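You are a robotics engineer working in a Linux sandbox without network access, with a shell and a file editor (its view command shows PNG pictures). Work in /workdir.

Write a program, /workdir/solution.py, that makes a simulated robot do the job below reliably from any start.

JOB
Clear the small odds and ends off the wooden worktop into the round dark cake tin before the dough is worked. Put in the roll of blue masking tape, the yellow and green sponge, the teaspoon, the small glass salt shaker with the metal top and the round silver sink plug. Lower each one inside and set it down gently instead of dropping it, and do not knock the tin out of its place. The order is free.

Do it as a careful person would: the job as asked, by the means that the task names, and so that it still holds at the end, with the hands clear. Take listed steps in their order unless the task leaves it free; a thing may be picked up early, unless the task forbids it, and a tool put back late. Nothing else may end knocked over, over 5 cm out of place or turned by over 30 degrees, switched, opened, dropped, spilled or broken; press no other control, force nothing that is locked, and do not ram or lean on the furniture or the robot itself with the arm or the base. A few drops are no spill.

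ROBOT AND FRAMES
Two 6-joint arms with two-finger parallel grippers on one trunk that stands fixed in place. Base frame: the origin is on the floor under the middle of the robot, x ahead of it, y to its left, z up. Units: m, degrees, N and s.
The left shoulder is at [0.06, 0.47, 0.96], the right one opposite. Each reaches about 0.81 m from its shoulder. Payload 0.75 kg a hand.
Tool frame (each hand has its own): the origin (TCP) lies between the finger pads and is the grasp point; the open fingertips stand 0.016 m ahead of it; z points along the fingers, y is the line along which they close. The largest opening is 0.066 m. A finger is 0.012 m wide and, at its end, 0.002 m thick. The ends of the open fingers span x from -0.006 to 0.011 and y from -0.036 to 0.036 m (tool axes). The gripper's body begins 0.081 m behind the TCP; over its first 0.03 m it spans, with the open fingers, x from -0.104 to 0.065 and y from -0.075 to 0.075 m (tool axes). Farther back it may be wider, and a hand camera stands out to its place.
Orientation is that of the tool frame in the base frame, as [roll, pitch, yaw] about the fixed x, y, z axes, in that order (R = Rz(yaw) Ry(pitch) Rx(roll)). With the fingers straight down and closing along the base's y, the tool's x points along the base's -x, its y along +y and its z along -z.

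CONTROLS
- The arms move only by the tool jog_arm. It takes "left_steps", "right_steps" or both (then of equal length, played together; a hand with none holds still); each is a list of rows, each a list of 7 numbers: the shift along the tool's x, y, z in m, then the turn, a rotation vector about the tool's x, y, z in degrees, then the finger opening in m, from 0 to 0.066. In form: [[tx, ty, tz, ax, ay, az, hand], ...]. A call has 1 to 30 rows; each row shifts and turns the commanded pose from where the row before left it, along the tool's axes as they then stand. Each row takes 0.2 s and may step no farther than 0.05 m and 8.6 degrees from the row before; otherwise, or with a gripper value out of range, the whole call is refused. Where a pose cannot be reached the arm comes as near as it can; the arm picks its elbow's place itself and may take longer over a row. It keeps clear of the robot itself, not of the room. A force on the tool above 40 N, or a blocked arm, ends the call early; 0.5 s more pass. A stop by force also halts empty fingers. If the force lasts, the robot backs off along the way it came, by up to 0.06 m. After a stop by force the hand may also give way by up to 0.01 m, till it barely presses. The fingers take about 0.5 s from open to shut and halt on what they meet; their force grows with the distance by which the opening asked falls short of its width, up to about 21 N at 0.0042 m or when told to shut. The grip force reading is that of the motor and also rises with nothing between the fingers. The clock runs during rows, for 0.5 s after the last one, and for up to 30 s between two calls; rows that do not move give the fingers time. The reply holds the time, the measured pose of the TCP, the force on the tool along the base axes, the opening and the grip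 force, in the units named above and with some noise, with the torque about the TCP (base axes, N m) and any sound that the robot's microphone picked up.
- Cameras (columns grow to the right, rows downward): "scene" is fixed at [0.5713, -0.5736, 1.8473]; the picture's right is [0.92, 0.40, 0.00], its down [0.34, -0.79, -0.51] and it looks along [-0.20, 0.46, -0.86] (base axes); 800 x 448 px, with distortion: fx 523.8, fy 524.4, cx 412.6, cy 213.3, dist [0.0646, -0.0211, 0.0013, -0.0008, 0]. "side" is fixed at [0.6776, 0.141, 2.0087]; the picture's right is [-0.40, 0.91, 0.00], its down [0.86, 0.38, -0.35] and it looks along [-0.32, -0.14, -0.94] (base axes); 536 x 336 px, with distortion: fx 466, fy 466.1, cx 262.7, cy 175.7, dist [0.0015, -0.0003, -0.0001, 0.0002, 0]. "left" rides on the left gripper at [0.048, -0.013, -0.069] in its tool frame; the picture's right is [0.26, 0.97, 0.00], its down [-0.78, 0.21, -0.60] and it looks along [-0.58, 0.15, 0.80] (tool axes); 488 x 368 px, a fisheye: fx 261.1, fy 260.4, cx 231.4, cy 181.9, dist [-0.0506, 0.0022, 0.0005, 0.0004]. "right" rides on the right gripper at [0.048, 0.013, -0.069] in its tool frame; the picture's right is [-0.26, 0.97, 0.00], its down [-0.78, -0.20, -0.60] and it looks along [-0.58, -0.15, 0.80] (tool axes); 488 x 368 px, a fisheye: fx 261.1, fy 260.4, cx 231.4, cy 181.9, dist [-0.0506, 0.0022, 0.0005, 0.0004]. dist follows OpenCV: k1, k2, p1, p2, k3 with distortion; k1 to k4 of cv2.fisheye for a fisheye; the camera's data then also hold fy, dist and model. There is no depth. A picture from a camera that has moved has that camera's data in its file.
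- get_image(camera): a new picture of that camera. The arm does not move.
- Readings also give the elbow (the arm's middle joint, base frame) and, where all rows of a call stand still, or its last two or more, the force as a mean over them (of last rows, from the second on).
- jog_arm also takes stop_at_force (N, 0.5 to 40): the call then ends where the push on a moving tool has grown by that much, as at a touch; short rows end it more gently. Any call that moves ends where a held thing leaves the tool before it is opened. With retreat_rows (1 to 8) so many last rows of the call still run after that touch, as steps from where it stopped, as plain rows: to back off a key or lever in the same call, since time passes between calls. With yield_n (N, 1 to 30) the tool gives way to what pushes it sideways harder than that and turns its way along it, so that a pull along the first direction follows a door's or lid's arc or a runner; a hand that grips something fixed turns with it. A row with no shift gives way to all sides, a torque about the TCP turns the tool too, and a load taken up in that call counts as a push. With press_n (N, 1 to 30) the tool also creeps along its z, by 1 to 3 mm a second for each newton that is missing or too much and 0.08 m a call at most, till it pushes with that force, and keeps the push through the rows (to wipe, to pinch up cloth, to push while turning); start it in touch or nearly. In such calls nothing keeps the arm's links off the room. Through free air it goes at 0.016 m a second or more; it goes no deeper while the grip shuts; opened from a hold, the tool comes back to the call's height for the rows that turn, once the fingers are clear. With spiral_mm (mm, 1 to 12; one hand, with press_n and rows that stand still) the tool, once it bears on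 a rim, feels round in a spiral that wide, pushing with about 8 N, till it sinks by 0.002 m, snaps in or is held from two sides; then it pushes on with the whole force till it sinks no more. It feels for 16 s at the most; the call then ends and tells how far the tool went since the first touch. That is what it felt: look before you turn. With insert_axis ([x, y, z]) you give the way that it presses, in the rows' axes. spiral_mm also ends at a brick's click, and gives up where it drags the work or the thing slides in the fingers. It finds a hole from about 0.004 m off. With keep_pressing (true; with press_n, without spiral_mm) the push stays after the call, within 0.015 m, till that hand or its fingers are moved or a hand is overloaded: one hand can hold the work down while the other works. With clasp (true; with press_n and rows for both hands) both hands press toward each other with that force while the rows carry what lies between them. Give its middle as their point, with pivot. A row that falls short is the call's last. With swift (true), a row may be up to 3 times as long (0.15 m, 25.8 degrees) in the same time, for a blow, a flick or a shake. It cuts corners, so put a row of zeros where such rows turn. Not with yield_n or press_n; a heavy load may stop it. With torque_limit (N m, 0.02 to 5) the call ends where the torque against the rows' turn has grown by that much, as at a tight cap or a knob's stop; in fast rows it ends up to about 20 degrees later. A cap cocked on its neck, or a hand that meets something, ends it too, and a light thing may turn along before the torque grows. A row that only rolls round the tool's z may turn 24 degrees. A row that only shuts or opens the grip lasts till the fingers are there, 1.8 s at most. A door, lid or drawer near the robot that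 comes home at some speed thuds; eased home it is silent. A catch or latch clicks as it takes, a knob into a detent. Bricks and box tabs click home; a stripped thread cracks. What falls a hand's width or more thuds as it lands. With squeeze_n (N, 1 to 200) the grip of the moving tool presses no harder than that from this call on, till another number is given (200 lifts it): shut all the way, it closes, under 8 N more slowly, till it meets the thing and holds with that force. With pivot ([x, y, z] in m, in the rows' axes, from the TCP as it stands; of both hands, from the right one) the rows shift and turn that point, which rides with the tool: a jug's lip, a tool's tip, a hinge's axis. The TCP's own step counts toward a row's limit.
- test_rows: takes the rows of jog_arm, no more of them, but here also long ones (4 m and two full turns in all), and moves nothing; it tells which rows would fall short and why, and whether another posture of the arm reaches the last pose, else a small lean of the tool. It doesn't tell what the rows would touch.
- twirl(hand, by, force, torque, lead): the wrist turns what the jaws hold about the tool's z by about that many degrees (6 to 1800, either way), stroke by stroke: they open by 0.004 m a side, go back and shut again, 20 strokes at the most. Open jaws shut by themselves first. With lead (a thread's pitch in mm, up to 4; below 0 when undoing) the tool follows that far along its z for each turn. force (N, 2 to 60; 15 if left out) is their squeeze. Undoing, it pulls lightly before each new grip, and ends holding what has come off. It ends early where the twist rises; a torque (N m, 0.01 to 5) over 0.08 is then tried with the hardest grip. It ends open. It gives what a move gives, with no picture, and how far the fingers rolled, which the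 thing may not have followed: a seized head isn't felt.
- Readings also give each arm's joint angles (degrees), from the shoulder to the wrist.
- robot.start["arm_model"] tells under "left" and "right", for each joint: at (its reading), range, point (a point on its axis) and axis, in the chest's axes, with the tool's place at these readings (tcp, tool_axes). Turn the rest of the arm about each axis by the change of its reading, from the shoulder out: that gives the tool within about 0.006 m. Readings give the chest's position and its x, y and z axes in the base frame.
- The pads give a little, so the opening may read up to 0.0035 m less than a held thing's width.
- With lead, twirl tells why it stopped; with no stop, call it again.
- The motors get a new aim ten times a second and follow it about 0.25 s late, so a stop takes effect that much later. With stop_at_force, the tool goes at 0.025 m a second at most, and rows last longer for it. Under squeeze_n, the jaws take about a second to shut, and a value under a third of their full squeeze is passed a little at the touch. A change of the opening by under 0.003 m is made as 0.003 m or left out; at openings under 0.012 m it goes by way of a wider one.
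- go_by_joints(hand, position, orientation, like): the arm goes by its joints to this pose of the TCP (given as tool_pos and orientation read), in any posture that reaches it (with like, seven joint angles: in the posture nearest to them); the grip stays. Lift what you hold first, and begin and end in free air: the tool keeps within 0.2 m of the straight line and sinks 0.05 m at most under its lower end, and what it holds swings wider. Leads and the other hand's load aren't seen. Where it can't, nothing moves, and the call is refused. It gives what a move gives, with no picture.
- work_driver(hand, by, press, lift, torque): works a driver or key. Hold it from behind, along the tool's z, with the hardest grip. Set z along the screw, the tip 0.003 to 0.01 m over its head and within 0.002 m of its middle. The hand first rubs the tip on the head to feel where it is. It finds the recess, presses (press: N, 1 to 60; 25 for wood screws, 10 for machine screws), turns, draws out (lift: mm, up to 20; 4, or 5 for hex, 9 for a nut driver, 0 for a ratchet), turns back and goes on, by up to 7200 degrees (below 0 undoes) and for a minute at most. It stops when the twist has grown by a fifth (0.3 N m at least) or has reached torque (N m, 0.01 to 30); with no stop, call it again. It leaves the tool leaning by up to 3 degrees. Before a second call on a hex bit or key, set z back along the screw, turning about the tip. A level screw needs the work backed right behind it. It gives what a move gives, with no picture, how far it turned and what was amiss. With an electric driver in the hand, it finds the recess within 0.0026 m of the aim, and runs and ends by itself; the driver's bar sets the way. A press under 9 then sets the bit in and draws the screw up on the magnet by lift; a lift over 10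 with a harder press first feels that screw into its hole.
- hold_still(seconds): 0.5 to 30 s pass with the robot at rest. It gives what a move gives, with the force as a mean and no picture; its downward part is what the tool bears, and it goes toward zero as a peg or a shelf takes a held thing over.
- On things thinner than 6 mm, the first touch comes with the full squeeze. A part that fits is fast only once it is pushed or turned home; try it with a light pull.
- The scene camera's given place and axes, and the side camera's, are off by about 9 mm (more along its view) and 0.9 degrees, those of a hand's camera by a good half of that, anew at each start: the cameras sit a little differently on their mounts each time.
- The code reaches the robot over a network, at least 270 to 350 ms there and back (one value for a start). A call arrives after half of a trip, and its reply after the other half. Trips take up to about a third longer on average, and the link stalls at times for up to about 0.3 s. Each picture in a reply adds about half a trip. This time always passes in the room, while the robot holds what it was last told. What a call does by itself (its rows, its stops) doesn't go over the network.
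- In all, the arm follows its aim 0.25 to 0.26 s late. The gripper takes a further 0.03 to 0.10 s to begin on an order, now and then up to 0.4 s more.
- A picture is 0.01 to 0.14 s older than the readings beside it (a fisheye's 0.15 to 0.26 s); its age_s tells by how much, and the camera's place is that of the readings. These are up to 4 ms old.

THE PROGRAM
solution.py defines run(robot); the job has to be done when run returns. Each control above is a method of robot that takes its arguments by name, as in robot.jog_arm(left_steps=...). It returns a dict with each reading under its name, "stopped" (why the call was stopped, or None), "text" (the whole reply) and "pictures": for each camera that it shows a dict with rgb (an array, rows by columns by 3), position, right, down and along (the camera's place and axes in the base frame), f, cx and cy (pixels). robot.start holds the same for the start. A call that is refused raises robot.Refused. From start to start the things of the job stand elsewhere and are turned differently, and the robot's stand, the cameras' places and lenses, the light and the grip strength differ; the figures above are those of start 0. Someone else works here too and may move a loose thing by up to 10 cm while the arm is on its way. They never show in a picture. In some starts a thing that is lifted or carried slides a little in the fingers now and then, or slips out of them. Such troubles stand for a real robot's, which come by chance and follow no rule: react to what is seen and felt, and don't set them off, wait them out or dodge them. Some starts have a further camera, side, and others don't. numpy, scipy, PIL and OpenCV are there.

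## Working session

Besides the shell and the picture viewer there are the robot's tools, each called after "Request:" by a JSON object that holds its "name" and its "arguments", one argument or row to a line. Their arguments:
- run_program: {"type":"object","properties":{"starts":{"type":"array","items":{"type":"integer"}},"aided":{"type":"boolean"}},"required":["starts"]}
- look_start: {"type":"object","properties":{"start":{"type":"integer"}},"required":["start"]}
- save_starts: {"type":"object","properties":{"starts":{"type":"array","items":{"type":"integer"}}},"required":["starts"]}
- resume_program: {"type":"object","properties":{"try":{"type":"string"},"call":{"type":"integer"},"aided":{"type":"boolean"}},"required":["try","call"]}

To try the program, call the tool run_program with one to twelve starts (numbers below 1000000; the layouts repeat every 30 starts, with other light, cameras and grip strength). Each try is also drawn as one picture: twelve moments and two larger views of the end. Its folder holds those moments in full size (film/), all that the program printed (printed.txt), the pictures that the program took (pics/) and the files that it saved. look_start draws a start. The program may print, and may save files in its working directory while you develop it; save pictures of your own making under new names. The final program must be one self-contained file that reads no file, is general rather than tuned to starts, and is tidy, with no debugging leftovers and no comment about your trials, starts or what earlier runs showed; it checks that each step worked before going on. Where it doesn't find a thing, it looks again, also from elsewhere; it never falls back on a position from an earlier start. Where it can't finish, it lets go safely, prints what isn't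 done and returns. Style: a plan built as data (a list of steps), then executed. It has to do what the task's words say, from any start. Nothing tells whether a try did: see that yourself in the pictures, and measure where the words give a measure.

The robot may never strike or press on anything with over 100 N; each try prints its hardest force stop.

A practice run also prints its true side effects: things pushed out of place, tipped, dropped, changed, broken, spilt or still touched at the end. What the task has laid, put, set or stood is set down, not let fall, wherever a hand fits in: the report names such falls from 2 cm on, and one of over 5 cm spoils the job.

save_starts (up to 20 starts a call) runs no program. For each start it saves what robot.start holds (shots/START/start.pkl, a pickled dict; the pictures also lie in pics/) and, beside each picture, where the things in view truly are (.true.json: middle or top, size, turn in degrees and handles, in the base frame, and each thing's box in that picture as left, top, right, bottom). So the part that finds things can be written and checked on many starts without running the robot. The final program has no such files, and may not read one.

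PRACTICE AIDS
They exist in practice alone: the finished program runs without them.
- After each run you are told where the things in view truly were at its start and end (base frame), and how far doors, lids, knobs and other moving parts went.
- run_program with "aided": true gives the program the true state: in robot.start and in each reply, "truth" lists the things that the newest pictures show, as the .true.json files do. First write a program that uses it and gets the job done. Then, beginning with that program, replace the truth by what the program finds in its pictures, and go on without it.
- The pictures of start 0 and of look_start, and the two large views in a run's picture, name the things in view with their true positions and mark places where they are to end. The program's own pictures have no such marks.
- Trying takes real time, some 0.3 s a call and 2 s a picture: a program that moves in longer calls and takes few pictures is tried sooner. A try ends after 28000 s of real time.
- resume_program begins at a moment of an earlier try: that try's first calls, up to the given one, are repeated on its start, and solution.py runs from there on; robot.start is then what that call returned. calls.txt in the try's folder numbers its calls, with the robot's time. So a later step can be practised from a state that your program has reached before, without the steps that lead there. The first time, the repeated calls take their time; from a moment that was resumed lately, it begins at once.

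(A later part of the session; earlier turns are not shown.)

```bash
cd /workdir; cat src/d_hand.py src/e_plan.py
```

```text
# ---------------------------------------------------------------- moving a hand

def paced(side, path, speed):
    """Resample a joint path into rows that start and end softly; speed is in metres a row."""
    positions, _ = tool_at(side, path)
    cost = np.maximum(np.linalg.norm(np.diff(positions, axis=0), axis=1) / speed,
                      np.abs(np.diff(path, axis=0)).max(1) / 0.13)
    run = np.r_[0, np.cumsum(cost + 1e-9)]
    count = int(1.3 * run[-1]) + 1
    share = np.arange(1, count + 1) / count
    share -= 0.6 * np.sin(2 * np.pi * share) / (2 * np.pi)
    return np.stack([np.interp(share * run[-1], run, joint) for joint in path.T], -1)


def straight(side, start, end):
    """The joint path of a straight line between two tool poses."""
    share = np.linspace(0, 1, 16)[:, None]
    swing = Rotation.from_matrix(start[1].T @ end[1]).as_rotvec()
    return joints_for(side, start[0] + share * (end[0] - start[0]), start[1] @ spin(share * swing), limited=True)


class Hand:
    """One arm with its gripper and camera. Poses asked of it are true ones: its known tilt is taken out."""

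    def __init__(self, robot, side):
        self.robot, self.side = robot, side
        self.read(robot.start)
        self.aim = self.joints + joint_play(self.joints)[0]
        self.opening = WIDE_OPEN
        self.tilt = np.zeros(3)
        self.aligned = False
        self.load = None
        self.least_width = 0.0
        self.brightest = None
        self.mount = None
        self.calibrations = 0

    def read(self, reply):
        self.position = np.array(reply[f"{self.side}_tool_pos"])
        self.rotation = Rotation.from_euler("xyz", reply[f"{self.side}_orientation"], degrees=True).as_matrix()
        self.joints = joints_for(self.side, self.position, self.rotation)
        self.width = reply[f"{self.side}_gripper_width"]
        self.stopped = reply["stopped"] or ""

    @property
    def pose(self):
        return self.position, spin(self.tilt) @ self.rotation

    def send(self, rows, **options):
        for first in range(0, len(rows), 30):
            steps = np.array(rows[first:first + 30], float).tolist()
            try:
                self.read(self.robot.jog_arm(**{f"{self.side}_steps": steps}, **options))
            except self.robot.Refused as refusal:
                raise Setback(f"a move of the {self.side} hand was refused ({refusal})") from refusal
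            if self.stopped:
                break

    def follow(self, path, **options):
        """Lead the joints through a path, commanding ahead by their sag and friction."""
        rows, joints, aim = [], self.joints, self.aim
        position, rotation = tool_at(self.side, aim)
        for goal in path:
            sag, friction = joint_play(goal)
            lead = np.clip(aim - joints - sag + friction * (goal - joints) / np.radians(0.03), -friction, friction)
            joints, aim = goal, goal + sag + lead
            next_position, next_rotation = tool_at(self.side, aim)
            shift = rotation.T @ (next_position - position)
            swing = Rotation.from_matrix(rotation.T @ next_rotation).as_rotvec()
            count = int(max(np.linalg.norm(shift) / 0.049, np.linalg.norm(swing) / 0.148)) + 1
            rows += [[*spin(-swing * i / count) @ shift / count, *np.degrees(swing / count), self.opening]
                     for i in range(count)]
            position, rotation = next_position, next_rotation
        self.send(rows + [[0] * 6 + [self.opening]], **options)
        self.aim = self.joints if self.stopped else aim + self.joints - joints

    def go(self, route, tolerance):
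        """Follow the joint path that route() gives from where the hand stands.

        It goes on after a stop if the load has only slid, or if the arm is so straight that friction reads as a force.
        """
        for _ in range(3):
            path = route()
            self.follow(path)
            if "left the tool" not in self.stopped and not (self.stopped and self.joints[2] < STRETCHED_BEND):
                break
            self.set_opening(self.opening)
            self.check_load()
        self.check_load()
        short = np.linalg.norm(tool_at(self.side, path[-1])[0] - self.position)
        if self.stopped or short > tolerance:
            raise Setback(f"the {self.side} hand ended {short * 1000:.0f} mm short ({self.stopped or 'held up'})")

    def check_load(self):
        if self.load is not None and self.width < self.least_width:
            self.load = None
            raise Setback(f"the load has left the {self.side} hand")

    def move(self, position, rotation=None, speed=0.015, tolerance=0.02):
        """Go in a straight line."""
        end = position, self.rotation if rotation is None else spin(-self.tilt) @ rotation
        self.go(lambda: paced(self.side, straight(self.side, (self.position, self.rotation), end), speed), tolerance)

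    def room(self, positions, rotations, solids):
        """Clearance of the hand and its load from the things and the worktop at true poses."""
        cloud = hand_points(max(self.opening, self.width))
        if self.load is not None:
            cloud = np.vstack([cloud, self.load])
        points = positions[..., None, :] + cloud @ np.swapaxes(rotations, -1, -2)
        return np.minimum(clearance(points, solids), points[..., 2].min(-1) - TABLE)

    def route(self, position, rotation, solids, margin):
        """The lowest way to a pose that keeps a margin: straight up, across by the joints, straight down."""
        start, end = (self.position, self.rotation), (position, spin(-self.tilt) @ rotation)
        for height in np.arange(min(start[0][2], position[2]), 1.25, 0.01):
            tops = [(np.r_[at[:2], max(at[2], height)], turned) for at, turned in (start, end)]
            across = np.linspace(*(joints_for(self.side, *top, limited=True) for top in tops), 40)
            positions, rotations = tool_at(self.side, across)
            if self.room(positions, spin(self.tilt) @ rotations, solids).min() >= margin:
                legs = (straight(self.side, start, tops[0]), across, straight(self.side, tops[1], end))
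                return np.vstack([paced(self.side, leg, 0.035 if self.load is None else 0.025) for leg in legs])
        raise Setback(f"no clear way for the {self.side} hand")

    def travel(self, position, rotation, solids, margin):
        self.go(lambda: self.route(position, rotation, solids, margin), 0.03)

    def lower(self, position, rotation, deepest):
        """Sink to a pose, and on by up to deepest, until the hand stays behind its command. True if it did.

        The joints' friction swamps the force reading, so a touch is told by the height alone.
        """
        stalls = 0
        while (above := self.position[2] - position[2]) > 0.0015 - deepest:
            drop = np.clip(above - 0.008, 0.004, 0.03)
            self.move(position + (above - drop) * UP, rotation, speed=0.006, tolerance=0.04)
            behind = self.position[2] - position[2] - above + drop
            stalls = stalls + 1 if behind > min(0.6 * drop, 0.008) else 0
            if stalls >= (1 if above < 0.004 else 2):
                return True
        return False

    def set_opening(self, opening, step=WIDE_OPEN, **options):
        """Move the fingers, gently if the step is small."""
        self.opening = opening
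        for _ in range(4):
            widths = np.linspace(self.width, opening, int(abs(opening - self.width) / step) + 2)[1:]
            self.send([[0] * 6 + [width] for width in np.clip([*widths, opening], 0, WIDE_OPEN)], **options)
            if self.width > opening - 0.004:
                break

    def is_empty(self):
        """Feel between the fingers, and open them wide if nothing is there."""
        self.set_opening(0)
        if self.width < EMPTY_WIDTH:
            self.set_opening(WIDE_OPEN)
        return self.opening == WIDE_OPEN

    def withdraw(self):
        """Loosen the fingers, rise clear, and open wide."""
        self.load = None
        if self.opening < WIDE_OPEN or self.position[2] < TABLE + 0.1:
            self.set_opening(min(self.width + 0.012, WIDE_OPEN), 0.004)
            self.move(self.position + 0.08 * UP, tolerance=0.1)
            self.set_opening(WIDE_OPEN)

    def look(self):
        """A view from the hand's camera, with the fingers and the load left out."""
        picture = self.robot.get_image(camera=self.side)["pictures"][self.side]
        if self.mount is None or (self.width > WIDE_OPEN - 0.001 and self.calibrations < 4):
            self.brightest = picture["rgb"] if self.brightest is None else np.maximum(self.brightest, picture["rgb"])
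            nominal = View(picture)
            mount = self.rotation.T @ (nominal.origin - self.position), nominal.axes @ self.rotation
            *self.mount, quality = calibrate({**picture, "rgb": self.brightest}, *mount)
            self.calibrations += quality > 0.5
        origin, axes = self.position + self.rotation @ self.mount[0], self.mount[1] @ self.rotation.T
        view = View(picture, origin, axes, self.position, self.side)
        for body in [*np.split(finger_points(self.width), 2), *([] if self.load is None else [self.load])]:
            view = view.without(self.position + body @ self.rotation.T)
        return view


# ---------------------------------------------------------------- planning

LEANS = np.radians(np.arange(-50, 51, 5))
ALL_YAWS = np.radians(np.arange(0, 360, 15))
REGRASP_COST = 0.15
REPEAT_COST = 0.03
BLOCKED_COST = 0.4
HOPELESS = 2.0
MOST_TRIES = 10
TIN_INSIDE = 0.098
TIN_SPOTS = np.mgrid[-7:8, -7:8].reshape(2, -1).T / 100
SUPPORTS = {PLUG: TIN, SPONGE: TIN, SPOON: SPONGE, SHAKER: TIN, TAPE: SPONGE}
LEVELS = {PLUG: TIN_FLOOR, SPONGE: TIN_FLOOR, SPOON: TIN_FLOOR + 0.031, SHAKER: TIN_FLOOR, TAPE: TIN_FLOOR + 0.037}


class Scene:
    """What is known: the poses of the things, which are in the tin, and what has been tried with each."""

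    def __init__(self):
        self.poses = {}
        self.packed = set()
        self.worktop = np.zeros((0, 2))
        self.tried = {name: [] for name in ORDER}
        self.blocked = {name: [] for name in ORDER}

    def note(self, name, pose):
        """Take a new pose of a thing. What lies in the tin goes along with it."""
        if name == TIN:
            for inside in self.packed:
                self.poses[inside] = self.poses[inside] + np.r_[(pose - self.poses[TIN])[:3], 0]
        self.poses[name] = np.array(pose)

    def outline_worktop(self):
        """The worktop reaches at least as far as the things that have stood on it: its two corners."""
        feet = np.vstack([self.worktop, *(placed(SHAPES[name].skin, pose)[:, :2] for name, pose in self.poses.items())])
        self.worktop = np.array([feet.min(0), feet.max(0)])

    def solids(self, *but):
        """The room that the things take, less the named ones."""
        return [(*placed(np.array([[x, y, 0]]), pose)[0, :2], middle, half, pose[2] + top)
                for name, pose in self.poses.items() if name not in but
                for x, y, middle, half, top in SHAPES[name].solids]

    def to_fetch(self, name):
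        return name in self.poses and name not in self.packed and len(self.tried[name]) < MOST_TRIES


@dataclass(frozen=True)
class Step:
    """Take a thing from one pose to another with one grip. The goal lies in the tin if the tin's pose is given."""
    name: str
    side: str
    hold: tuple
    lean: float
    source: np.ndarray
    goal: np.ndarray
    tin: np.ndarray = None


def risk(margin):
    """The cost of a clearance: 1 at a touch, and next to nothing from two centimetres on."""
    return np.exp(-np.maximum(margin, -0.04) / 0.004)


def tall(solids):
    return [solid for solid in solids if solid[4] > TABLE + 0.05]


def grasp_pose(name, pose, hold, lean):
    rotation = attitude(pose[..., 3] + hold[3], lean, hold[4])
    pads = placed(np.array([hold[:3]]), pose)[..., 0, :]
    return pads - rotation @ (FINGERTIP - GRIPS[name].depth * UP), rotation


def way_in(rotation):
    """The line, one metre high, by which a grasp is neared: upright, or along the fingers to keep the thing in view."""
    along = rotation[..., 2] / rotation[..., 2:, 2]
    return np.where(rotation[..., 2:, 0] < 0, along, UP)


def turned(poses, yaws):
    """Each pose with each of some yaws added."""
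    return (np.reshape(poses, (-1, 1, 4)) + np.outer(yaws, [0, 0, 0, 1])).reshape(-1, 4)


def look_alikes(name, poses):
    """The poses at which a thing lies just as it does at the given ones."""
    period = SHAPES[name].period
    return turned(poses, np.arange(0, 6, period) if period else ALL_YAWS)


def grasp_room(side, name, poses, hold, lean, solids, picking):
    """Clearance of the hand (-1 out of reach) and its wrist roll, for each pose of a thing."""
    position, rotation = grasp_pose(name, poses, hold, lean)
    rise = 0.04 * way_in(rotation) if picking else (TABLE + TIN_RIM + 0.012 - poses[:, 2:3]) * UP
    joints = joints_for(side, position, rotation)
    room = np.minimum(joint_room(joints), joint_room(joints_for(side, position + rise, rotation)))
    free = room > 0
    cloud = hand_points(GRIPS[name].opening if picking else GRIPS[name].release)
    points = position[free, None] + cloud @ np.swapaxes(rotation[free], 1, 2)
    rooms = [room[free], clearance(points, solids), points[:, -len(HAND_BODY):, 2].min(1) - TABLE - 0.005]
    if picking:
        rooms.append(clearance(points + rise[free, None], tall(solids)))
    room[free], room[~free] = np.min(rooms, axis=0), -1
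    return room, joints[:, 5]


def grasps_of(name):
    """The hands, holds and leans for a thing. One that sags does so least with the fingers pointing toward it."""
    grip = GRIPS[name]
    return [(side, hold, lean) for side in SHOULDERS for hold in grip.holds for lean in LEANS
            if not grip.sag or lean * np.sign(hold[0] * np.cos(hold[3]) + hold[1] * np.sin(hold[3])) < 0.1]


def grasp_costs(name, poses, solids, picking):
    """Cost and wrist roll of each way to grasp a thing (rows) at each of some poses (columns)."""
    grasps = grasps_of(name)
    rooms, twists = zip(*(grasp_room(side, name, poses, hold, lean, solids, picking) for side, hold, lean in grasps))
    slants = [[0.02 * (lean + 0.15) ** 2 + 0.3 * abs(hold[4])] for _, hold, lean in grasps]
    return risk(np.array(rooms)) + slants, np.array(twists)


def repeat_costs(name, poses, tried):
    """The cost of taking a thing much as an earlier step tried to, for each way (rows) and pose (columns)."""
    grasps = grasps_of(name)
    repeats = np.zeros((len(grasps), len(poses)))
    for step in tried:
        same_grasp = [(side, hold) == (step.side, step.hold) and abs(lean - step.lean) < 0.3
                      for side, hold, lean in grasps]
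        offsets = poses - step.source
        repeats += np.outer(same_grasp, (np.hypot(*offsets.T[:2]) < 0.02) & (np.cos(offsets[:, 3]) > 0.85))
    return REPEAT_COST * repeats ** 2


def best_step(name, source, goal, solids, tried, tin=None):
    """The step with most room at both ends, little lean and little turning of the wrist."""
    sources, goals = look_alikes(name, source), look_alikes(name, goal)
    pick, pick_twist = grasp_costs(name, sources, solids, True)
    pick += repeat_costs(name, sources, tried)
    put, put_twist = grasp_costs(name, goals, solids if tin is None else tall(solids), tin is None)
    cost = pick[:, :, None] + put[:, None] + 0.003 * np.abs(pick_twist[:, :, None] - put_twist[:, None])
    grasp, start, end = np.unravel_index(np.argmin(cost), cost.shape)
    return Step(name, *grasps_of(name)[grasp], sources[start], goals[end], tin)


def footprint(name, poses):
    """The middles and radii of the discs that a thing covers at each of some poses."""
    solids = np.array(SHAPES[name].solids, float)
    return placed(solids[:, :3] * [1, 1, 0], poses)[..., :2], solids[:, 2] + solids[:, 3]


def pair_costs(name, poses, other, other_poses):
    """The cost of each pair of poses of two things in the tin: one rests on the other, or keeps away from it."""
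    if SUPPORTS[other] == name:
        return risk(0.026 - np.linalg.norm(poses[:, None, :2] - other_poses[:, :2], axis=-1))
    (middles, radii), (other_middles, other_radii) = footprint(name, poses), footprint(other, other_poses)
    distances = np.linalg.norm(middles[:, None, :, None] - other_middles[:, None], axis=-1)
    return risk((distances - radii[:, None] - other_radii).min((2, 3)))


def stopovers(name, solids, tin, worktop):
    """Poses on the worktop near the tin at which a thing can be put down for another grip, and their costs."""
    (low_x, low_y), (high_x, high_y) = worktop
    places = np.mgrid[low_x + 0.035:high_x:0.035, low_y:high_y:0.04, TABLE:TABLE + 1, 0:1].reshape(4, -1).T
    places = places[np.abs(np.linalg.norm(places[:, :2] - tin[:2], axis=1) - 0.21) < 0.07]
    stops = turned(places, ALL_YAWS[::2])
    skins = placed(SHAPES[name].skin, stops)
    on_worktop = ((skins[..., :2] > worktop[0]) & (skins[..., :2] < worktop[1])).all((1, 2))
    gaps = clearance(skins, solids)
    return stops[on_worktop & (gaps > 0.015)], risk(gaps[on_worktop & (gaps > 0.015)] - 0.008)


class Options:
    """The poses in the tin that a thing can be given, what each costs, and the steps that take it there."""

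    def __init__(self, name, scene, gone):
        self.name, self.tin, self.tried = name, scene.poses[TIN], scene.tried[name]
        self.source = scene.poses[name] if scene.to_fetch(name) else None
        if name in scene.packed:
            self.spots, self.costs = scene.poses[name][None], np.zeros(1)
            return
        self.solids = scene.solids(name, *gone)
        self.spots, self.costs = self.spots_in_tin()
        for offset in scene.blocked[name]:
            self.costs += BLOCKED_COST * (np.linalg.norm(self.spots[:, :2] - self.tin[:2] - offset, axis=1) < 0.025)
        put = grasp_costs(name, look_alikes(name, self.spots), tall(self.solids), False)[0]
        put = put.reshape(len(put), len(self.spots), -1).min(2)
        self.stops, fetch = self.ways_to_fetch(scene.worktop)
        total = fetch.min(1, keepdims=True) + put
        self.costs += total.min(0)
        self.ways = fetch.argmin(1)[total.argmin(0)]

    def spots_in_tin(self):
        period = SHAPES[self.name].period
        spots = np.c_[TIN_SPOTS + self.tin[:2], np.tile([self.tin[2] + LEVELS[self.name], 0], (len(TIN_SPOTS), 1))]
        spots = turned(spots, ALL_YAWS[ALL_YAWS < period - 0.01] if period else [0])
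        middles, radii = footprint(self.name, spots)
        wall = TIN_INSIDE - (np.linalg.norm(middles - self.tin[:2], axis=-1) + radii).max(1)
        return spots[wall > 0.006], risk(wall[wall > 0.006])

    def ways_to_fetch(self, worktop):
        """The cost of getting the thing into each grasp (rows), directly or by way of each stopover (columns)."""
        if self.source is None:
            return [None], np.zeros((len(grasps_of(self.name)), 1))
        sources = look_alikes(self.name, self.source)
        direct = grasp_costs(self.name, sources, self.solids, True)[0] + repeat_costs(self.name, sources, self.tried)
        direct = direct.min(1, keepdims=True)
        stops, stop_costs = stopovers(self.name, self.solids, self.tin, worktop)
        at_stop = grasp_costs(self.name, stops, self.solids, True)[0]
        there = (direct + at_stop).min(0)
        if not SHAPES[self.name].period:
            there = np.where((stops[:, None, :2] == stops[:, :2]).all(2), there, np.inf).min(1, initial=np.inf)
        return [None, *stops], np.c_[direct, REGRASP_COST + stop_costs + there + at_stop]

    def steps(self, index):
        if self.source is None or self.costs[index] > HOPELESS:
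            return []
        stop = self.stops[self.ways[index]]
        if stop is None:
            return [best_step(self.name, self.source, self.spots[index], self.solids, self.tried, self.tin)]
        return [best_step(self.name, self.source, stop, self.solids, self.tried),
                best_step(self.name, stop, self.spots[index], self.solids, self.tried, self.tin)]


def make_plan(scene):
    """The steps that are left, for the arrangement in the tin that leaves most room for things and hands.

    Once the sponge and the shaker have their places, those of the other three do not depend on each other.
    """
    options, gone = {}, []
    for name in ORDER:
        options[name] = Options(name, scene, gone)
        if options[name].source is not None and options[name].costs.min() <= HOPELESS:
            gone.append(name)
    pairs = {(name, other): pair_costs(name, options[name].spots, other, options[other].spots)
             for name in (SPONGE, SHAKER) for other in ORDER if other not in (name, SPONGE)}
    others = (PLUG, SPOON, TAPE)

    def costs_of(name, sponge):
        return options[name].costs + pairs[SPONGE, name][sponge] + pairs[SHAKER, name]

    total = options[SPONGE].costs[:, None] + options[SHAKER].costs + pairs[SPONGE, SHAKER]
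    total += [sum(costs_of(name, sponge).min(1) for name in others) for sponge in range(len(total))]
    chosen = dict(zip((SPONGE, SHAKER), np.unravel_index(np.argmin(total), total.shape)))
    chosen.update({name: np.argmin(costs_of(name, chosen[SPONGE])[chosen[SHAKER]]) for name in others})
    return [step for name in ORDER for step in options[name].steps(chosen[name])]
```

```bash
cd /workdir; cat src/f_job.py src/z_debug.py
```

```text
# ---------------------------------------------------------------- the job

LOOKOUT_ROWS = ((0.29, (0.14, 0.26, 0.38, 0.5)), (0.36, (0.17, 0.31, 0.44, 0.56)), (0.23, (0.08, 0.22, 0.37, 0.53)))
LOOKOUT_Z = 1.16
PARKED = (0.29, 0.5)
GOOD_SHARE = 0.22
MOST_ROUNDS = 14


class Job:
    """Looks at the worktop, plans, and carries out the steps."""

    def __init__(self, robot):
        self.robot = robot
        self.hands = {side: Hand(robot, side) for side in SHOULDERS}
        self.scene = Scene()
        self.poses, self.packed = self.scene.poses, self.scene.packed
        self.sweeps = 0
        self.carried = None
        self.lost = {}

    # -- looking

    def go_to_lookout(self, hand, x, outward):
        position = np.array([x, np.copysign(outward, SHOULDERS[hand.side][1]), LOOKOUT_Z])
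        if np.linalg.norm(hand.position - position) > 0.02:
            hand.travel(position, attitude(), self.scene.solids(), 0.02)

    def sweep(self):
        """Views of the worktop from all cameras, each time from another row of places."""
        x, row = LOOKOUT_ROWS[self.sweeps % len(LOOKOUT_ROWS)]
        self.sweeps += 1
        views = []
        for hand in sorted(self.hands.values(), key=lambda hand: abs(hand.position[1])):
            for outward in row:
                self.go_to_lookout(hand, x, outward)
                views.append(hand.look())
        return views + [View(self.robot.get_image(camera=camera)["pictures"][camera])
                        for camera in self.robot.start["pictures"] if camera not in self.hands]

    def survey(self):
        """Note what lies on the worktop, and look from further places as long as something is missing."""
        views = []
        for _ in LOOKOUT_ROWS:
            views += self.sweep()
            best_views = self.interpret(views)
            for name in set(ORDER) - set(best_views) - self.packed:
                self.poses.pop(name, None)
            if len(self.poses) == len(SHAPES):
                break
        if TIN not in self.poses:
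            raise Setback("the tin is not to be seen")
        if [hand for hand in self.hands.values() if not hand.aligned and self.align(hand, best_views)]:
            self.interpret(views)
        for name, pose in self.lost.items():
            if name not in self.poses and apart(pose, self.poses[TIN]) < TIN_INSIDE + 0.02:
                print(f"The {name} slipped over the tin and is not on the worktop, so it is taken to lie inside.")
                self.poses[name] = pose
                self.packed.add(name)
        self.lost.clear()

    def interpret(self, views):
        """Note each thing outside the tin where most sightings agree. Returns the view that shows each one best."""
        views, best_views = list(views), {}
        for name in (TIN, MILL, TAPE, SPONGE, PLUG, SPOON, SHAKER):
            found = {index: sighting for index, view in enumerate(views) if (sighting := self.spot(view, name))}
            weights = {index: found[index].share ** 2 * (1 if views[index].side else 0.3) for index in found}
            groups = [[i for i in found if apart(found[i].pose, found[index].pose) < 0.045] for index in found]
            group = max(groups, key=lambda group: sum(map(weights.get, group)), default=[])
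            if sum(map(weights.get, group)) < SHAPES[name].least_support:
                continue
            best = max(group, key=weights.get)
            middle = np.average([found[i].pose[:2] for i in group], axis=0, weights=[weights[i] ** 2 for i in group])
            self.scene.note(name, np.r_[middle, TABLE, found[best].pose[3]])
            self.packed.discard(name)
            best_views[name] = views[best]
            for index, view in enumerate(views):
                if index in group:
                    views[index] = view.without(placed(SHAPES[name].skin, found[index].pose), found[index].tilt)
                elif name == TIN and (not view.side or apart(view.origin, middle) < 0.4):
                    views[index] = view.without(placed(SHAPES[TIN].skin, self.poses[TIN]), self.tilt_of(view))
        return best_views

    def tilt_of(self, view):
        return self.hands[view.side].tilt if view.side else np.zeros(3)

    def spot(self, view, name):
        """A sighting of a thing anywhere on the worktop, but not in the tin."""
        region = (WORKSPACE[0], around(view.origin, 0.25)[1]) if view.side else WORKSPACE
        sighting = find(view, name, region, self.tilt_of(view), 0.01 if view.side else 0.0)
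        if sighting and name != TIN and TIN in self.poses and apart(sighting.pose, self.poses[TIN]) < TIN_INSIDE:
            return None
        return sighting

    def align(self, hand, best_views):
        """Learn how a hand is tilted, from a far and a near view of one thing. False if none will do."""
        for name in (SHAKER, PLUG, TAPE, SPONGE):
            if name in best_views and best_views[name].side == hand.side:
                position = np.r_[self.poses[name][:2] - [0.02, 0], TABLE + 0.135]
                if joint_room(joints_for(hand.side, position, attitude())) > 0:
                    hand.travel(*self.hover(hand, position, attitude(), 0), self.scene.solids(), 0.025)
                    views = [best_views[name], hand.look()]
                    hand.aligned = self.sight(hand, name, views[1]) and self.refine(hand, name, views)
                    self.go_to_lookout(hand, *PARKED)
                    if hand.aligned:
                        break
        return hand.aligned

    def sight(self, hand, name, view, least_share=0.0):
        """Find a thing anew near where it was. False unless the view shows that much of its outline."""
        known = self.poses[name]
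        for other in {PLUG, SPOON} & set(self.poses) - self.packed if name == SHAKER else ():
            view = view.without(placed(SHAPES[other].skin, self.poses[other]), hand.tilt)
        sighting = find(view, name, around(known, 0.13), hand.tilt, 0.02, guess=known)
        if sighting is None or sighting.share < least_share:
            return False
        if SHAPES[name].period:
            sighting.pose[3] -= SHAPES[name].period * np.round((sighting.pose[3] - known[3]) / SHAPES[name].period)
        self.scene.note(name, sighting.pose)
        hand.tilt = sighting.tilt
        return True

    def refine(self, hand, name, views):
        """Fit a thing and the hand's tilt to all the views of it; False if they do not agree."""
        shape = SHAPES[name]
        prior = np.r_[self.poses[name][:2], TABLE, self.poses[name][3], hand.tilt]
        spread = np.array([0.015, 0.015, 0.004, 0.15 * bool(shape.period), 0.04, 0.04, 0.01])
        sighting = fit(views, shape, prior, spread, WIDE_REACHES, np.r_[self.poses[name], hand.tilt])
        if sighting.quality < shape.least_quality:
            return False
        self.scene.note(name, sighting.pose)
        hand.tilt = sighting.tilt
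        return True

    def check_neighbours(self, view, hand, name):
        """Correct the places of the tall things that show well in a view of a thing."""
        view = view.without(placed(SHAPES[name].skin, self.poses[name]), hand.tilt)
        for other in {TIN, MILL, SHAKER} & set(self.poses) - self.packed - {name}:
            if apart(self.poses[other], self.poses[name]) < 0.3:
                sighting = find(view, other, around(self.poses[other], 0.11), hand.tilt, 0.0)
                if sighting and sighting.share > (0.25 if apart(sighting.pose, self.poses[other]) < 0.03 else 0.55):
                    self.scene.note(other, sighting.pose)

    # -- picking up

    def grasp_of(self, step):
        """The thing's pose as it is now known, turned as the step takes it, and the hand's pose for that."""
        pose = self.poses[step.name].copy()
        period = SHAPES[step.name].period
        pose[3] = pose[3] + period * np.round((step.source[3] - pose[3]) / period) if period else step.source[3]
        return pose, *grasp_pose(step.name, pose, step.hold, step.lean)

    def room_to_pick(self, step):
        poses, solids = self.grasp_of(step)[0][None], self.scene.solids(step.name)
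        return grasp_room(step.side, step.name, poses, step.hold, step.lean, solids, True)[0][0]

    def hover(self, hand, position, rotation, height):
        """The pose on the way in at a height over a grasp, raised until it keeps well clear."""
        position = position + height * way_in(rotation)
        while hand.room(position, rotation, self.scene.solids()) < 0.03:
            position = position + 0.01 * UP
        return position, rotation

    def close_in(self, step):
        """Bring the open hand just over the thing, looking as it goes. False if the step no longer suits."""
        name, hand = step.name, self.hands[step.side]
        near = SHAPES[name].height - step.hold[2] + GRIPS[name].depth + 0.012
        least_room = np.clip(self.room_to_pick(step) - 0.003, 0.002, 0.009)
        hand.travel(*self.hover(hand, *self.grasp_of(step)[1:], near + 0.06), self.scene.solids(), 0.025)
        views = [hand.look()]
        if not self.sight(hand, name, views[0]):
            raise Setback(f"the {name} is not where it was")
        for _ in range(5):
            self.check_neighbours(views[0], hand, name)
            if self.room_to_pick(step) < least_room or apart(self.poses[name], step.source) > 0.06:
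                return False
            _, position, rotation = self.grasp_of(step)
            height, line, solids = hand.position[2] - position[2], way_in(rotation), self.scene.solids()
            goal = position + max(near, height - 0.07) * line
            if len(views) > 1 and np.linalg.norm(goal - hand.position) < 0.006:
                return True
            if apart(goal, hand.position) > 0.02 + (height - near) * np.hypot(*line[:2]):
                hand.travel(goal, rotation, solids, min(0.015, hand.room(goal, rotation, solids)))
            else:
                hand.move(goal, rotation)
            views.append(hand.look())
            if not self.refine(hand, name, views):
                return False
        return False

    def pick_up(self, step):
        """Close the fingers on the thing, check their opening, and lift it."""
        name, hand = step.name, self.hands[step.side]
        grip = GRIPS[name]
        pose, position, rotation = self.grasp_of(step)
        if grip.opening < WIDE_OPEN:
            hand.set_opening(grip.opening)
        hand.move(position, rotation, speed=0.006, tolerance=0.012)
        for _ in range(2):
            # Going back up would turn the shoulder's friction round, which is less exact than staying low.
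            goal = np.r_[position[:2], min(position[2], hand.position[2])]
            if np.linalg.norm(hand.position - goal) > 0.003:
                hand.move(goal, rotation, tolerance=0.008)
                hand.set_opening(grip.opening)
        hand.set_opening(min(grip.widths[1], grip.opening), 0.007)
        hand.set_opening(0, squeeze_n=grip.squeeze)
        if not grip.widths[0] < hand.width < grip.widths[1]:
            raise Setback(f"the fingers shut to {hand.width * 1000:.1f} mm, not on the {name}")
        skin = placed(SHAPES[name].skin, pose) - position
        hanging = skin - grip.sag * np.linalg.norm(skin[:, :2], axis=1, keepdims=True) * UP
        hand.load, hand.least_width = np.vstack([skin, hanging]) @ rotation, grip.widths[0]
        self.carried = step, pose
        hand.move(hand.position + 0.03 * UP, speed=0.01)

    # -- setting down

    def set_down(self, hand, name, position, rotation, soft, above=0.015, below=0.0):
        """Lower the load until it rests, let go, and rise clear. Soft things give way before they are felt.

        If it finds no rest within so much above and below the expected height, it is lifted again: False.
        """
        start = hand.position
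        touched = hand.lower(position, rotation, (0.004 if soft else 0.014) + below)
        if hand.position[2] - position[2] > above or not (touched or soft):
            hand.move(start, speed=0.006, tolerance=0.05)
            return False
        hand.load = self.carried = None
        rest = hand.position
        for wider in (0, 0.012, 0.024):
            hand.set_opening(min(GRIPS[name].release + wider, WIDE_OPEN), 0.004)
            hand.move(np.r_[hand.position[:2], start[2] + 0.01], speed=0.01, tolerance=0.05)
            if hand.is_empty():
                return True
            print(f"The {name} has come up with the hand, and is lowered again.")
            hand.lower(rest, rotation, 0.0)
        raise Setback(f"the {name} clings to the {hand.side} hand")

    def put_on_worktop(self, step, goal):
        name, hand = step.name, self.hands[step.side]
        position, rotation = grasp_pose(name, goal, step.hold, step.lean)
        hand.travel(position + 0.04 * UP, rotation, self.scene.solids(name), 0.02)
        if not self.set_down(hand, name, position, rotation, name == SPONGE):
            raise Setback(f"the {name} did not come to rest on the worktop")
        self.scene.note(name, goal)

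    def aim_into_tin(self, step):
        """The pose for the held thing in the tin as it now stands, and the hand's pose for that."""
        goals = look_alikes(step.name, step.goal + np.r_[(self.poses[TIN] - step.tin)[:3], 0])
        solids = tall(self.scene.solids(step.name))
        rooms = grasp_room(step.side, step.name, goals, step.hold, step.lean, solids, False)[0]
        best = np.argmin(risk(rooms) + 0.05 * (1 - np.cos(goals[:, 3] - step.goal[3])))
        if rooms[best] < 0.001:
            raise Setback(f"no room to lower the {step.name} into the tin")
        return goals[best], *grasp_pose(step.name, goals[best], step.hold, step.lean)

    def sight_tin(self, hand, name):
        """Find the tin from over it, or else from places beside that where more of its rim is in sight."""
        views, (over, rotation) = [hand.look()], hand.pose
        if self.sight(hand, TIN, views[0], GOOD_SHARE):
            return
        shifts = np.vstack([circle(0.05, 0, 12), circle(0.085, 0, 12)])
        rim = placed(SHAPES[TIN].outlines[0].loops[1], self.poses[TIN])
        in_sight = np.isfinite(views[0].sample("dark", views[0].project(rim - shifts[:, None], hand.tilt))).mean(1)
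        beyond = np.minimum(joint_room(joints_for(hand.side, over + shifts, rotation)), 0)
        for shift in shifts[np.argsort(np.linalg.norm(shifts, axis=1) - in_sight - 10 * beyond)[:3]]:
            hand.travel(over + shift, rotation, self.scene.solids(name), 0.02)
            views.append(hand.look())
            if self.sight(hand, TIN, views[-1], GOOD_SHARE):
                return
        if not any(self.sight(hand, TIN, view) for view in views):
            raise Setback("the tin is not where it was")

    def put_in_tin(self, step):
        """Bring the held thing over its place, correcting by the tin's rim, and set it down."""
        name, hand = step.name, self.hands[step.side]
        top = max(self.poses[inside][2] + SHAPES[inside].height for inside in (TIN, *self.packed))
        for looks, height in enumerate((0.03, 0.012, 0.012, 0.012, 0.012)):
            goal, position, rotation = self.aim_into_tin(step)
            over = position + (top + height - goal[2]) * UP
            if looks > 1 and np.linalg.norm(over - hand.position) < 0.01:
                break
            if looks and apart(over, hand.position) < 0.03:
                hand.move(over, rotation)
            else:
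                hand.travel(over, rotation, self.scene.solids(name), 0.02)
            if looks:
                self.sight(hand, TIN, hand.look(), GOOD_SHARE)
            else:
                self.sight_tin(hand, name)
        support = SUPPORTS[name]
        above = 0.03 if self.scene.blocked[name] and name != SHAKER else 0.015
        below = 0.0 if support in {TIN, *self.packed} else SHAPES[support].height
        if not self.set_down(hand, name, position, rotation, SPONGE in (name, support), above, below):
            self.scene.blocked[name].append((goal - self.poses[TIN])[:2])
            raise Setback(f"the {name} did not come to rest at its place in the tin")
        self.poses[name] = goal
        self.packed.add(name)
        if name == SPONGE:
            self.measure(hand, name)

    def measure(self, hand, name):
        """Note where a thing just put in has come to lie."""
        pose = self.poses[name]
        if sighting := find(hand.look(), name, around(pose, 0.03), hand.tilt, 0.0, pose[2], pose):
            self.scene.note(name, sighting.pose)

    def let_go(self):
        """Put back what is carried, or at least lower it until it rests, and bring the hands up open."""
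        if self.carried:
            step, pose = self.carried
            hand = self.hands[step.side]
            if hand.load is not None:
                with reported():
                    self.put_on_worktop(step, pose)
            if hand.load is not None:
                with reported():
                    hand.lower(np.r_[hand.position[:2], TABLE + step.hold[2]], hand.pose[1], 0.01)
            elif self.carried:
                self.lost[step.name] = np.r_[hand.position[:2], TABLE + TIN_FLOOR, pose[3]]
            self.carried = None
        for hand in self.hands.values():
            with reported():
                hand.withdraw()

    # -- the steps

    def execute(self, step):
        print(f"{step.name}: {step.side} hand, {'to a handier place' if step.tin is None else 'into the tin'}")
        self.scene.tried[step.name].append(step)
        self.go_to_lookout(self.hands["left" if step.side == "right" else "right"], *PARKED)
        if self.close_in(step):
            self.pick_up(step)
            if step.tin is None:
                self.put_on_worktop(step, step.goal)
            else:
                self.put_in_tin(step)

    def run(self):
        """Look, plan and act, until a look shows nothing more to do. After each step the rest is planned anew."""
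        for _ in range(MOST_ROUNDS):
            with reported():
                self.survey()
                self.scene.outline_worktop()
                plan = make_plan(self.scene)
                if not plan:
                    break
                while plan:
                    self.execute(plan[0])
                    plan = make_plan(self.scene)
            self.let_go()
        for hand in self.hands.values():
            with reported():
                self.go_to_lookout(hand, *PARKED)
        left = [name for name in ORDER if name not in self.packed]
        print("Not done: " + ", ".join(left) if left else "All five things are in the tin.")


def run(robot):
    Job(robot).run()


import pickle as _pk, time as _tm, traceback as _tb
_LOG = []
_OUT = open("full.txt", "w"); _print = print
def print(*a):
    line = " ".join(map(str, a)); _OUT.write(line + "\n"); _OUT.flush()
    if not line.startswith("  ") and not line.endswith("into the tin"): _print(line)
class _Spy:
    def __init__(s, r): s.r = r; s.start = r.start; s.Refused = r.Refused; s.truth = {}; s.t = 0; s.see(r.start)
    def see(s, rep):
        for t in rep.get("truth") or []:
            if t["name"] == TIN and TIN in s.truth and apart(t["centre"], s.truth[TIN]["centre"]) > 0.0015: print("   TIN MOVED", ((np.array(t["centre"]) - s.truth[TIN]["centre"]) * 1e3).round())
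            s.truth[t["name"]] = t
        s.t = rep.get("time", s.t)
    def jog_arm(s, **k):
        rep = s.r.jog_arm(**k); s.see(rep); h = "left" if "left_steps" in k else "right"
        o = {a: b for a, b in k.items() if not a.endswith("steps")}
        _LOG.append(("jog", k, {a: b for a, b in rep.items() if a != "pictures"}))
        extra = [l for l in rep["text"].split("\n") if any(w in l for w in ("sound", "heard", "short", "reach"))]
        if _VERBOSE or rep["stopped"] or extra:
            _OUT.write(f"      [{s.t:.0f}s {h[0]} {len(k[h + '_steps'])}r {o or ''} {rep[h + '_tool_pos']} w{rep[h + '_gripper_width'] * 1e3:.1f} g{rep[h + '_gripper_force']} F{rep[h + '_ft_force']} {rep['stopped'] or ''} {extra or ''}]\n")
        if rep["stopped"] or extra: _print("   !!", f"{s.t:.0f}s", (rep["stopped"] or "")[:90], str(extra)[:90])
        return rep
    def get_image(s, **k):
        rep = s.r.get_image(**k); s.see(rep)
        if k["camera"] not in SHOULDERS: _LOG.append(("fixed", rep["pictures"][k["camera"]], dict(s.truth)))
        return rep
    def __getattr__(s, n): return getattr(s.r, n)
_VERBOSE = True
def _err(job, name):
    t = job.robot.truth.get(name)
    if t is None or name not in job.poses: return "-"
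    p = job.poses[name].copy()
    if name == SPOON: p[:2] -= 0.012 * np.array([np.cos(p[3]), np.sin(p[3])])
    return f"{name[-6:]} {((p[:2] - t['centre'][:2]) * 1e3).round().astype(int)} z{(p[2] - TABLE) * 1e3:.1f}"
def _wrap(cls, n, after):
    f = getattr(cls, n)
    def g(self, *a, **k):
        r = f(self, *a, **k); after(self, r, *a); return r
    setattr(cls, n, g)
_wrap(Job, "interpret", lambda j, r, v: print("   survey", " | ".join(_err(j, n) for n in SHAPES), {n[-4:]: p.round(3).tolist() for n, p in j.poses.items()} if not j.robot.truth else ""))
_wrap(Job, "measure", lambda j, r, h, n: print("   measure", _err(j, n), f"q{_Q[0]:.2f}", "true", (j.robot.truth.get(n) or {}).get("centre")))
_wrap(Hand, "lower", lambda h, r, p, *a: print(f"  lowered {(h.position[2] - p[2]) * 1e3:+.1f} {r} xy {((h.position - p)[:2] * 1e3).round()}"))
def _after(j, r, s):
    h = j.hands[s.side]; h.look(); print("   placed", " | ".join(_err(j, n) + f" t{(j.robot.truth.get(n) or {}).get('tilt')}" for n in (TIN, *[n for n in ORDER if n in j.packed])))
_wrap(Job, "put_in_tin", _after)
_wrap(Job, "sight", lambda j, r, h, n, *a: print("   sight", r, _err(j, n), np.degrees(h.tilt).round(1), f"q{_Q[0]:.2f}"))
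_wrap(Job, "refine", lambda j, r, h, n, v: print("   refine", r, _err(j, n), np.degrees(h.tilt).round(1), f"q{_Q[0]:.2f}"))
_wrap(Job, "check_neighbours", lambda j, r, v, h, n: print("   nb", " | ".join(_err(j, o) for o in (TIN, MILL, SHAKER) if o in j.poses and apart(j.poses[o], j.poses[n]) < 0.25)))
_exec = Job.execute
def _execute(j, s):
    print(f"   step lean {np.degrees(s.lean):.0f} hold {np.round(s.hold, 3).tolist()} room {j.room_to_pick(s) * 1e3:.0f}/{grasp_room(s.side, s.name, s.goal[None], s.hold, s.lean, tall(j.scene.solids(s.name)), False)[0][0] * 1e3:.0f} from {s.source.round(3).tolist()} to {s.goal.round(3).tolist()}"); _exec(j, s)
Job.execute = _execute
def _keep(h, v): _LOG.append(("look", h.side, v.picture, v.origin, v.axes, v.pivot, h.rotation, h.width, h.load, h.tilt, dict(h.robot.truth), {n: p.copy() for n, p in _JOB[0].poses.items()}, set(_JOB[0].packed)))
_wrap(Hand, "look", _keep)
def _held(h, v):
    c = _JOB[0].carried
    if h.load is not None and c and c[0].name in h.robot.truth:
        t = h.robot.truth[c[0].name]; p, r = h.pose; p0, r0 = grasp_pose(c[0].name, c[1], c[0].hold, c[0].lean)
        mid = placed(np.array([[-0.012 * (c[0].name == SPOON), 0, SHAPES[c[0].name].height / 2]]), c[1])[0]
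        print("   held off", ((t["centre"] - p - r @ r0.T @ (mid - p0)) * 1e3).round(), "tilt", t.get("tilt"), "w", round(h.width * 1e3, 1))
_wrap(Hand, "look", _held)
_Q, _JOB, _fit, _find = [0], [None], fit, find
def fit(*a, **k):
    r = _fit(*a, **k); _Q[0] = r.quality; return r
def find(*a, **k):
    r = _find(*a, **k); _Q[0] = (r.share if a[1] == TIN else r.quality) if r else 0; return r
def run(robot):
    t0 = _tm.process_time(); _JOB[0] = Job(_Spy(robot))
    try: _JOB[0].run()
    except Exception: print(_tb.format_exc())
    finally:
        print("cpu", round(_tm.process_time() - t0), "robot", _JOB[0].robot.t); _pk.dump(_LOG, open("log.pkl", "wb"))
```

```bash
cd /workdir; ls runs | tail -30; grep -v '^      \[' runs/018_start101/full.txt | cut -c1-220 | tail -90
```

```text
016_start34
016_start37
016_start39
016_start43
016_start56
016_start58
017_start100
017_start101
017_start102
017_start103
017_start104
017_start105
017_start106
017_start107
017_start108
017_start109
017_start110
017_start111
018_start100
018_start101
018_start104
018_start60
018_start64
018_start72
018_start74
018_start80
018_start86
018_start87
018_start88
018_start89
   held off [-6. -1. -1.] tilt 1 w 4.7
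   sight True ke tin [4 9] z-2.4 [-0.7 -3.1 -0. ] q0.30
  lowered -5.3 False xy [-2.  1.]
   placed ke tin [4 9] z-2.4 t0 | plug [4 7] z1.6 t0 | sponge [ 2 12] z3.1 tNone | aspoon [ 9 -5] z32.6 t11
   step lean -20 hold [0.0, 0.0, 0.069, 0.0, 0.0] room 39/13 from [0.392, 0.209, 0.9, 2.094] to [0.358, -0.009, 0.902, 1.833]
salt shaker: left hand, into the tin
   sight True shaker [2 4] z-3.3 [-0.7 -3.  -0. ] q0.92
   nb shaker [2 4] z-3.3
   refine True shaker [-1  3] z-1.8 [-1.2 -1.6 -0. ] q0.83
   nb shaker [-1  3] z-1.8
Setback: the load has left the left hand
   survey ke tin [ 3 -3] z0.0 | t mill [-2 -2] z0.0 | g tape [-1  3] z0.0 | sponge [1 0] z5.5 | plug [ 3 -5] z4.0 | shaker [-55  90] z-1.8 | aspoon [  8 -16] z35.0 
   survey ke tin [ 5 -1] z0.0 | t mill [-9 -4] z0.0 | g tape [0 7] z0.0 | sponge [4 2] z5.5 | plug [ 5 -3] z4.0 | shaker [-28 -42] z0.0 | aspoon [ 10 -15] z35.0 
   step lean 35 hold [0.0, 0.0, 0.069, 0.0, 0.0] room 20/20 from [0.416, 0.076, 0.9, 1.047] to [0.369, -0.019, 0.904, 1.833]
salt shaker: right hand, into the tin
   sight False shaker [-28 -42] z0.0 [1.3 0.1 0.1] q0.00
Setback: the salt shaker is not where it was
   survey ke tin [ 6 -2] z0.0 | t mill [-11  -3] z0.0 | g tape [-1  8] z0.0 | sponge [4 1] z5.5 | plug [ 6 -4] z4.0 | shaker [-28 -42] z0.0 | aspoon [ 11 -15] z35.0 
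   survey ke tin [ 5 -2] z0.0 | t mill [-6 -2] z0.0 | g tape [-1  5] z0.0 | sponge [3 1] z5.5 | plug [ 5 -4] z4.0 | shaker [-28 -42] z0.0 | aspoon [ 10 -16] z35.0 
   step lean -25 hold [0.0, 0.0, 0.069, 0.0, 0.0] room 36/12 from [0.416, 0.076, 0.9, 1.833] to [0.369, -0.02, 0.904, 1.833]
salt shaker: left hand, into the tin
   sight False shaker [-28 -42] z0.0 [-1.2 -1.6 -0. ] q0.00
Setback: the salt shaker is not where it was
   survey ke tin [6 0] z0.0 | t mill [-15  -4] z0.0 | g tape [ 1 12] z0.0 | sponge [5 3] z5.5 | plug [ 6 -2] z4.0 | shaker [-28 -42] z0.0 | aspoon [ 11 -14] z35.0 
   survey ke tin [ 6 -1] z0.0 | t mill [-13  -4] z0.0 | g tape [ 0 10] z0.0 | sponge [5 2] z5.5 | plug [ 6 -3] z4.0 | - | aspoon [ 11 -14] z35.0 
   survey ke tin [ 6 -1] z0.0 | t mill [-10  -3] z0.0 | g tape [-1  7] z0.0 | sponge [4 2] z5.5 | plug [ 6 -3] z4.0 | shaker [-29 -41] z0.0 | aspoon [ 11 -15] z35.0 
   step lean -25 hold [0.0, 0.0, 0.069, 0.0, 0.0] room 25/12 from [0.415, 0.077, 0.9, 1.047] to [0.37, -0.019, 0.904, 1.833]
salt shaker: left hand, into the tin
   sight False shaker [-29 -41] z0.0 [-1.2 -1.6 -0. ] q0.00
Setback: the salt shaker is not where it was
   survey ke tin [7 1] z0.0 | t mill [-14  -4] z0.0 | g tape [ 1 12] z0.0 | sponge [5 4] z5.5 | plug [ 7 -1] z4.0 | shaker [-29 -41] z0.0 | aspoon [ 12 -13] z35.0 
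   survey ke tin [6 0] z0.0 | t mill [-13  -4] z0.0 | g tape [ 0 10] z0.0 | sponge [5 3] z5.5 | plug [ 6 -2] z4.0 | - | aspoon [ 11 -14] z35.0 
   survey ke tin [ 6 -1] z0.0 | t mill [-10  -3] z0.0 | g tape [0 7] z0.0 | sponge [4 2] z5.5 | plug [ 6 -3] z4.0 | shaker [-29 -41] z0.0 | aspoon [ 11 -15] z35.0 
   step lean 25 hold [0.0, 0.0, 0.069, 0.0, 0.0] room 35/12 from [0.415, 0.077, 0.9, 4.974] to [0.37, -0.019, 0.904, 4.974]
salt shaker: left hand, into the tin
   sight False shaker [-29 -41] z0.0 [-1.2 -1.6 -0. ] q0.00
Setback: the salt shaker is not where it was
   survey ke tin [7 0] z0.0 | t mill [-13  -5] z0.0 | g tape [ 1 12] z0.0 | sponge [5 3] z5.5 | plug [ 7 -2] z4.0 | shaker [-29 -41] z0.0 | aspoon [ 12 -13] z35.0 
   survey ke tin [ 6 -1] z0.0 | t mill [-12  -4] z0.0 | g tape [ 0 10] z0.0 | sponge [5 3] z5.5 | plug [ 6 -3] z4.0 | - | aspoon [ 11 -14] z35.0 
   survey ke tin [ 5 -1] z0.0 | t mill [-9 -3] z0.0 | g tape [-1  7] z0.0 | sponge [4 2] z5.5 | plug [ 5 -3] z4.0 | shaker [-29 -41] z0.0 | aspoon [ 10 -15] z35.0 
   step lean 25 hold [0.0, 0.0, 0.069, 0.0, 0.0] room 26/12 from [0.415, 0.077, 0.9, 4.189] to [0.369, -0.019, 0.904, 4.974]
salt shaker: left hand, into the tin
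   sight True shaker [-12  13] z-0.2 [-1.3 -1.6 -0. ] q0.39
   nb ke tin [3 2] z-3.6 | shaker [-12  13] z-0.2
   refine False shaker [-12  13] z-0.2 [-1.3 -1.6 -0. ] q0.06
   step lean -25 hold [0.0, 0.0, 0.069, 0.0, 0.0] room 43/12 from [0.432, 0.131, 0.9, 2.094] to [0.367, -0.016, 0.9, 1.833]
salt shaker: left hand, into the tin
   sight False shaker [-12  13] z-0.2 [-1.3 -1.6 -0. ] q0.00
Setback: the salt shaker is not where it was
   survey ke tin [6 0] z0.0 | t mill [-14  -5] z0.0 | g tape [ 1 12] z0.0 | sponge [5 3] z5.5 | plug [ 6 -2] z4.0 | shaker [-12  13] z-0.2 | aspoon [ 11 -14] z35.0 
   survey ke tin [ 6 -1] z0.0 | t mill [-13  -4] z0.0 | g tape [ 0 10] z0.0 | sponge [5 2] z5.5 | plug [ 6 -3] z4.0 | - | aspoon [ 11 -15] z35.0 
   survey ke tin [ 6 -1] z0.0 | t mill [-10  -3] z0.0 | g tape [-1  7] z0.0 | sponge [4 2] z5.5 | plug [ 6 -3] z4.0 | shaker [-29 -41] z0.0 | aspoon [ 11 -15] z35.0 
   step lean 25 hold [0.0, 0.0, 0.069, 0.0, 0.0] room 21/12 from [0.415, 0.077, 0.9, 5.76] to [0.37, -0.019, 0.904, 4.974]
salt shaker: left hand, into the tin
   sight False shaker [-29 -41] z0.0 [-1.3 -1.6 -0. ] q0.00
Setback: the salt shaker is not where it was
   survey ke tin [7 1] z0.0 | t mill [-14  -5] z0.0 | g tape [ 1 12] z0.0 | sponge [5 4] z5.5 | plug [ 7 -1] z4.0 | shaker [-29 -41] z0.0 | aspoon [ 12 -13] z35.0 
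   survey ke tin [6 0] z0.0 | t mill [-12  -4] z0.0 | g tape [ 0 10] z0.0 | sponge [5 3] z5.5 | plug [ 6 -2] z4.0 | - | aspoon [ 11 -14] z35.0 
   survey ke tin [ 6 -1] z0.0 | t mill [-9 -3] z0.0 | g tape [-1  7] z0.0 | sponge [4 2] z5.5 | plug [ 6 -3] z4.0 | shaker [-29 -41] z0.0 | aspoon [ 11 -15] z35.0 
   step lean 35 hold [0.0, 0.0, 0.069, 0.0, 0.0] room 20/20 from [0.415, 0.077, 0.9, 1.047] to [0.37, -0.019, 0.904, 1.833]
salt shaker: right hand, into the tin
   sight False shaker [-29 -41] z0.0 [1.3 0.1 0.1] q0.00
Setback: the salt shaker is not where it was
   survey ke tin [7 0] z0.0 | t mill [-13  -5] z0.0 | g tape [ 1 12] z0.0 | sponge [5 4] z5.5 | plug [ 7 -2] z4.0 | shaker [-29 -41] z0.0 | aspoon [ 12 -13] z35.0 
   survey ke tin [ 6 -1] z0.0 | t mill [-12  -4] z0.0 | g tape [ 0 10] z0.0 | sponge [5 3] z5.5 | plug [ 6 -3] z4.0 | - | aspoon [ 11 -14] z35.0 
   survey ke tin [ 5 -1] z0.0 | t mill [-9 -4] z0.0 | g tape [-1  7] z0.0 | sponge [4 2] z5.5 | plug [ 5 -3] z4.0 | shaker [-29 -41] z0.0 | aspoon [ 10 -15] z35.0 
   step lean -25 hold [0.0, 0.0, 0.069, 0.0, 0.0] room 21/12 from [0.415, 0.077, 0.9, 2.618] to [0.369, -0.019, 0.904, 1.833]
salt shaker: left hand, into the tin
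   sight False shaker [-29 -41] z0.0 [-1.3 -1.6 -0. ] q0.00
Setback: the salt shaker is not where it was
   survey ke tin [7 1] z0.0 | t mill [-13  -5] z0.0 | g tape [ 1 12] z0.0 | sponge [5 4] z5.5 | plug [ 7 -1] z4.0 | shaker [-29 -41] z0.0 | aspoon [ 12 -13] z35.0 
   survey ke tin [6 0] z0.0 | t mill [-12  -4] z0.0 | g tape [ 0 10] z0.0 | sponge [5 3] z5.5 | plug [ 6 -2] z4.0 | - | aspoon [ 11 -14] z35.0 
   survey ke tin [ 6 -1] z0.0 | t mill [-9 -3] z0.0 | g tape [-1  7] z0.0 | sponge [4 2] z5.5 | plug [ 6 -3] z4.0 | shaker [-31 -42] z0.0 | aspoon [ 11 -14] z35.0 
   step lean -35 hold [0.0, -0.047, 0.016, 0.0, 0.0] room 37/20 from [0.425, 0.31, 0.9, 3.142] to [0.37, -0.109, 0.941, 2.356]
masking tape: left hand, into the tin
   sight True g tape [5 3] z-2.1 [-0.7 -1.5 -0. ] q1.00
   nb shaker [-31 -42] z0.0
   refine True g tape [6 4] z-2.8 [ 0.2 -2.  -0. ] q1.00
   nb shaker [-31 -42] z0.0
   held off [-8.  0.  5.] tilt 2 w 18.3
   sight True ke tin [3 5] z-2.9 [ 0. -2. -0.] q0.31
   held off [-11.  -1.   5.] tilt 2 w 18.3
   sight True ke tin [6 6] z-3.2 [-0.1 -1.9 -0. ] q0.29
  lowered -4.2 False xy [1. 0.]
   placed ke tin [6 6] z-3.2 t0 | plug [6 4] z0.8 t0 | sponge [4 9] z2.3 tNone | aspoon [12 -2] z31.8 t17 | g tape [ 6 -8] z37.8 t27
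   survey ke tin [7 2] z0.0 | t mill [-14  -5] z0.0 | g tape [  7 -12] z41.0 | sponge [5 5] z5.5 | plug [7 0] z4.0 | shaker [-31 -42] z0.0 | aspoon [13 -6] z35.0 
   survey ke tin [6 0] z0.0 | t mill [-12  -4] z0.0 | g tape [  6 -14] z41.0 | sponge [5 3] z5.5 | plug [ 6 -2] z4.0 | - | aspoon [12 -7] z35.0 
   survey ke tin [6 0] z0.0 | t mill [-9 -3] z0.0 | g tape [  6 -14] z41.0 | sponge [4 3] z5.5 | plug [ 6 -2] z4.0 | shaker [-29 -41] z0.0 | aspoon [12 -8] z35.0 
Not done: salt shaker
cpu 622 robot 1835.8
```

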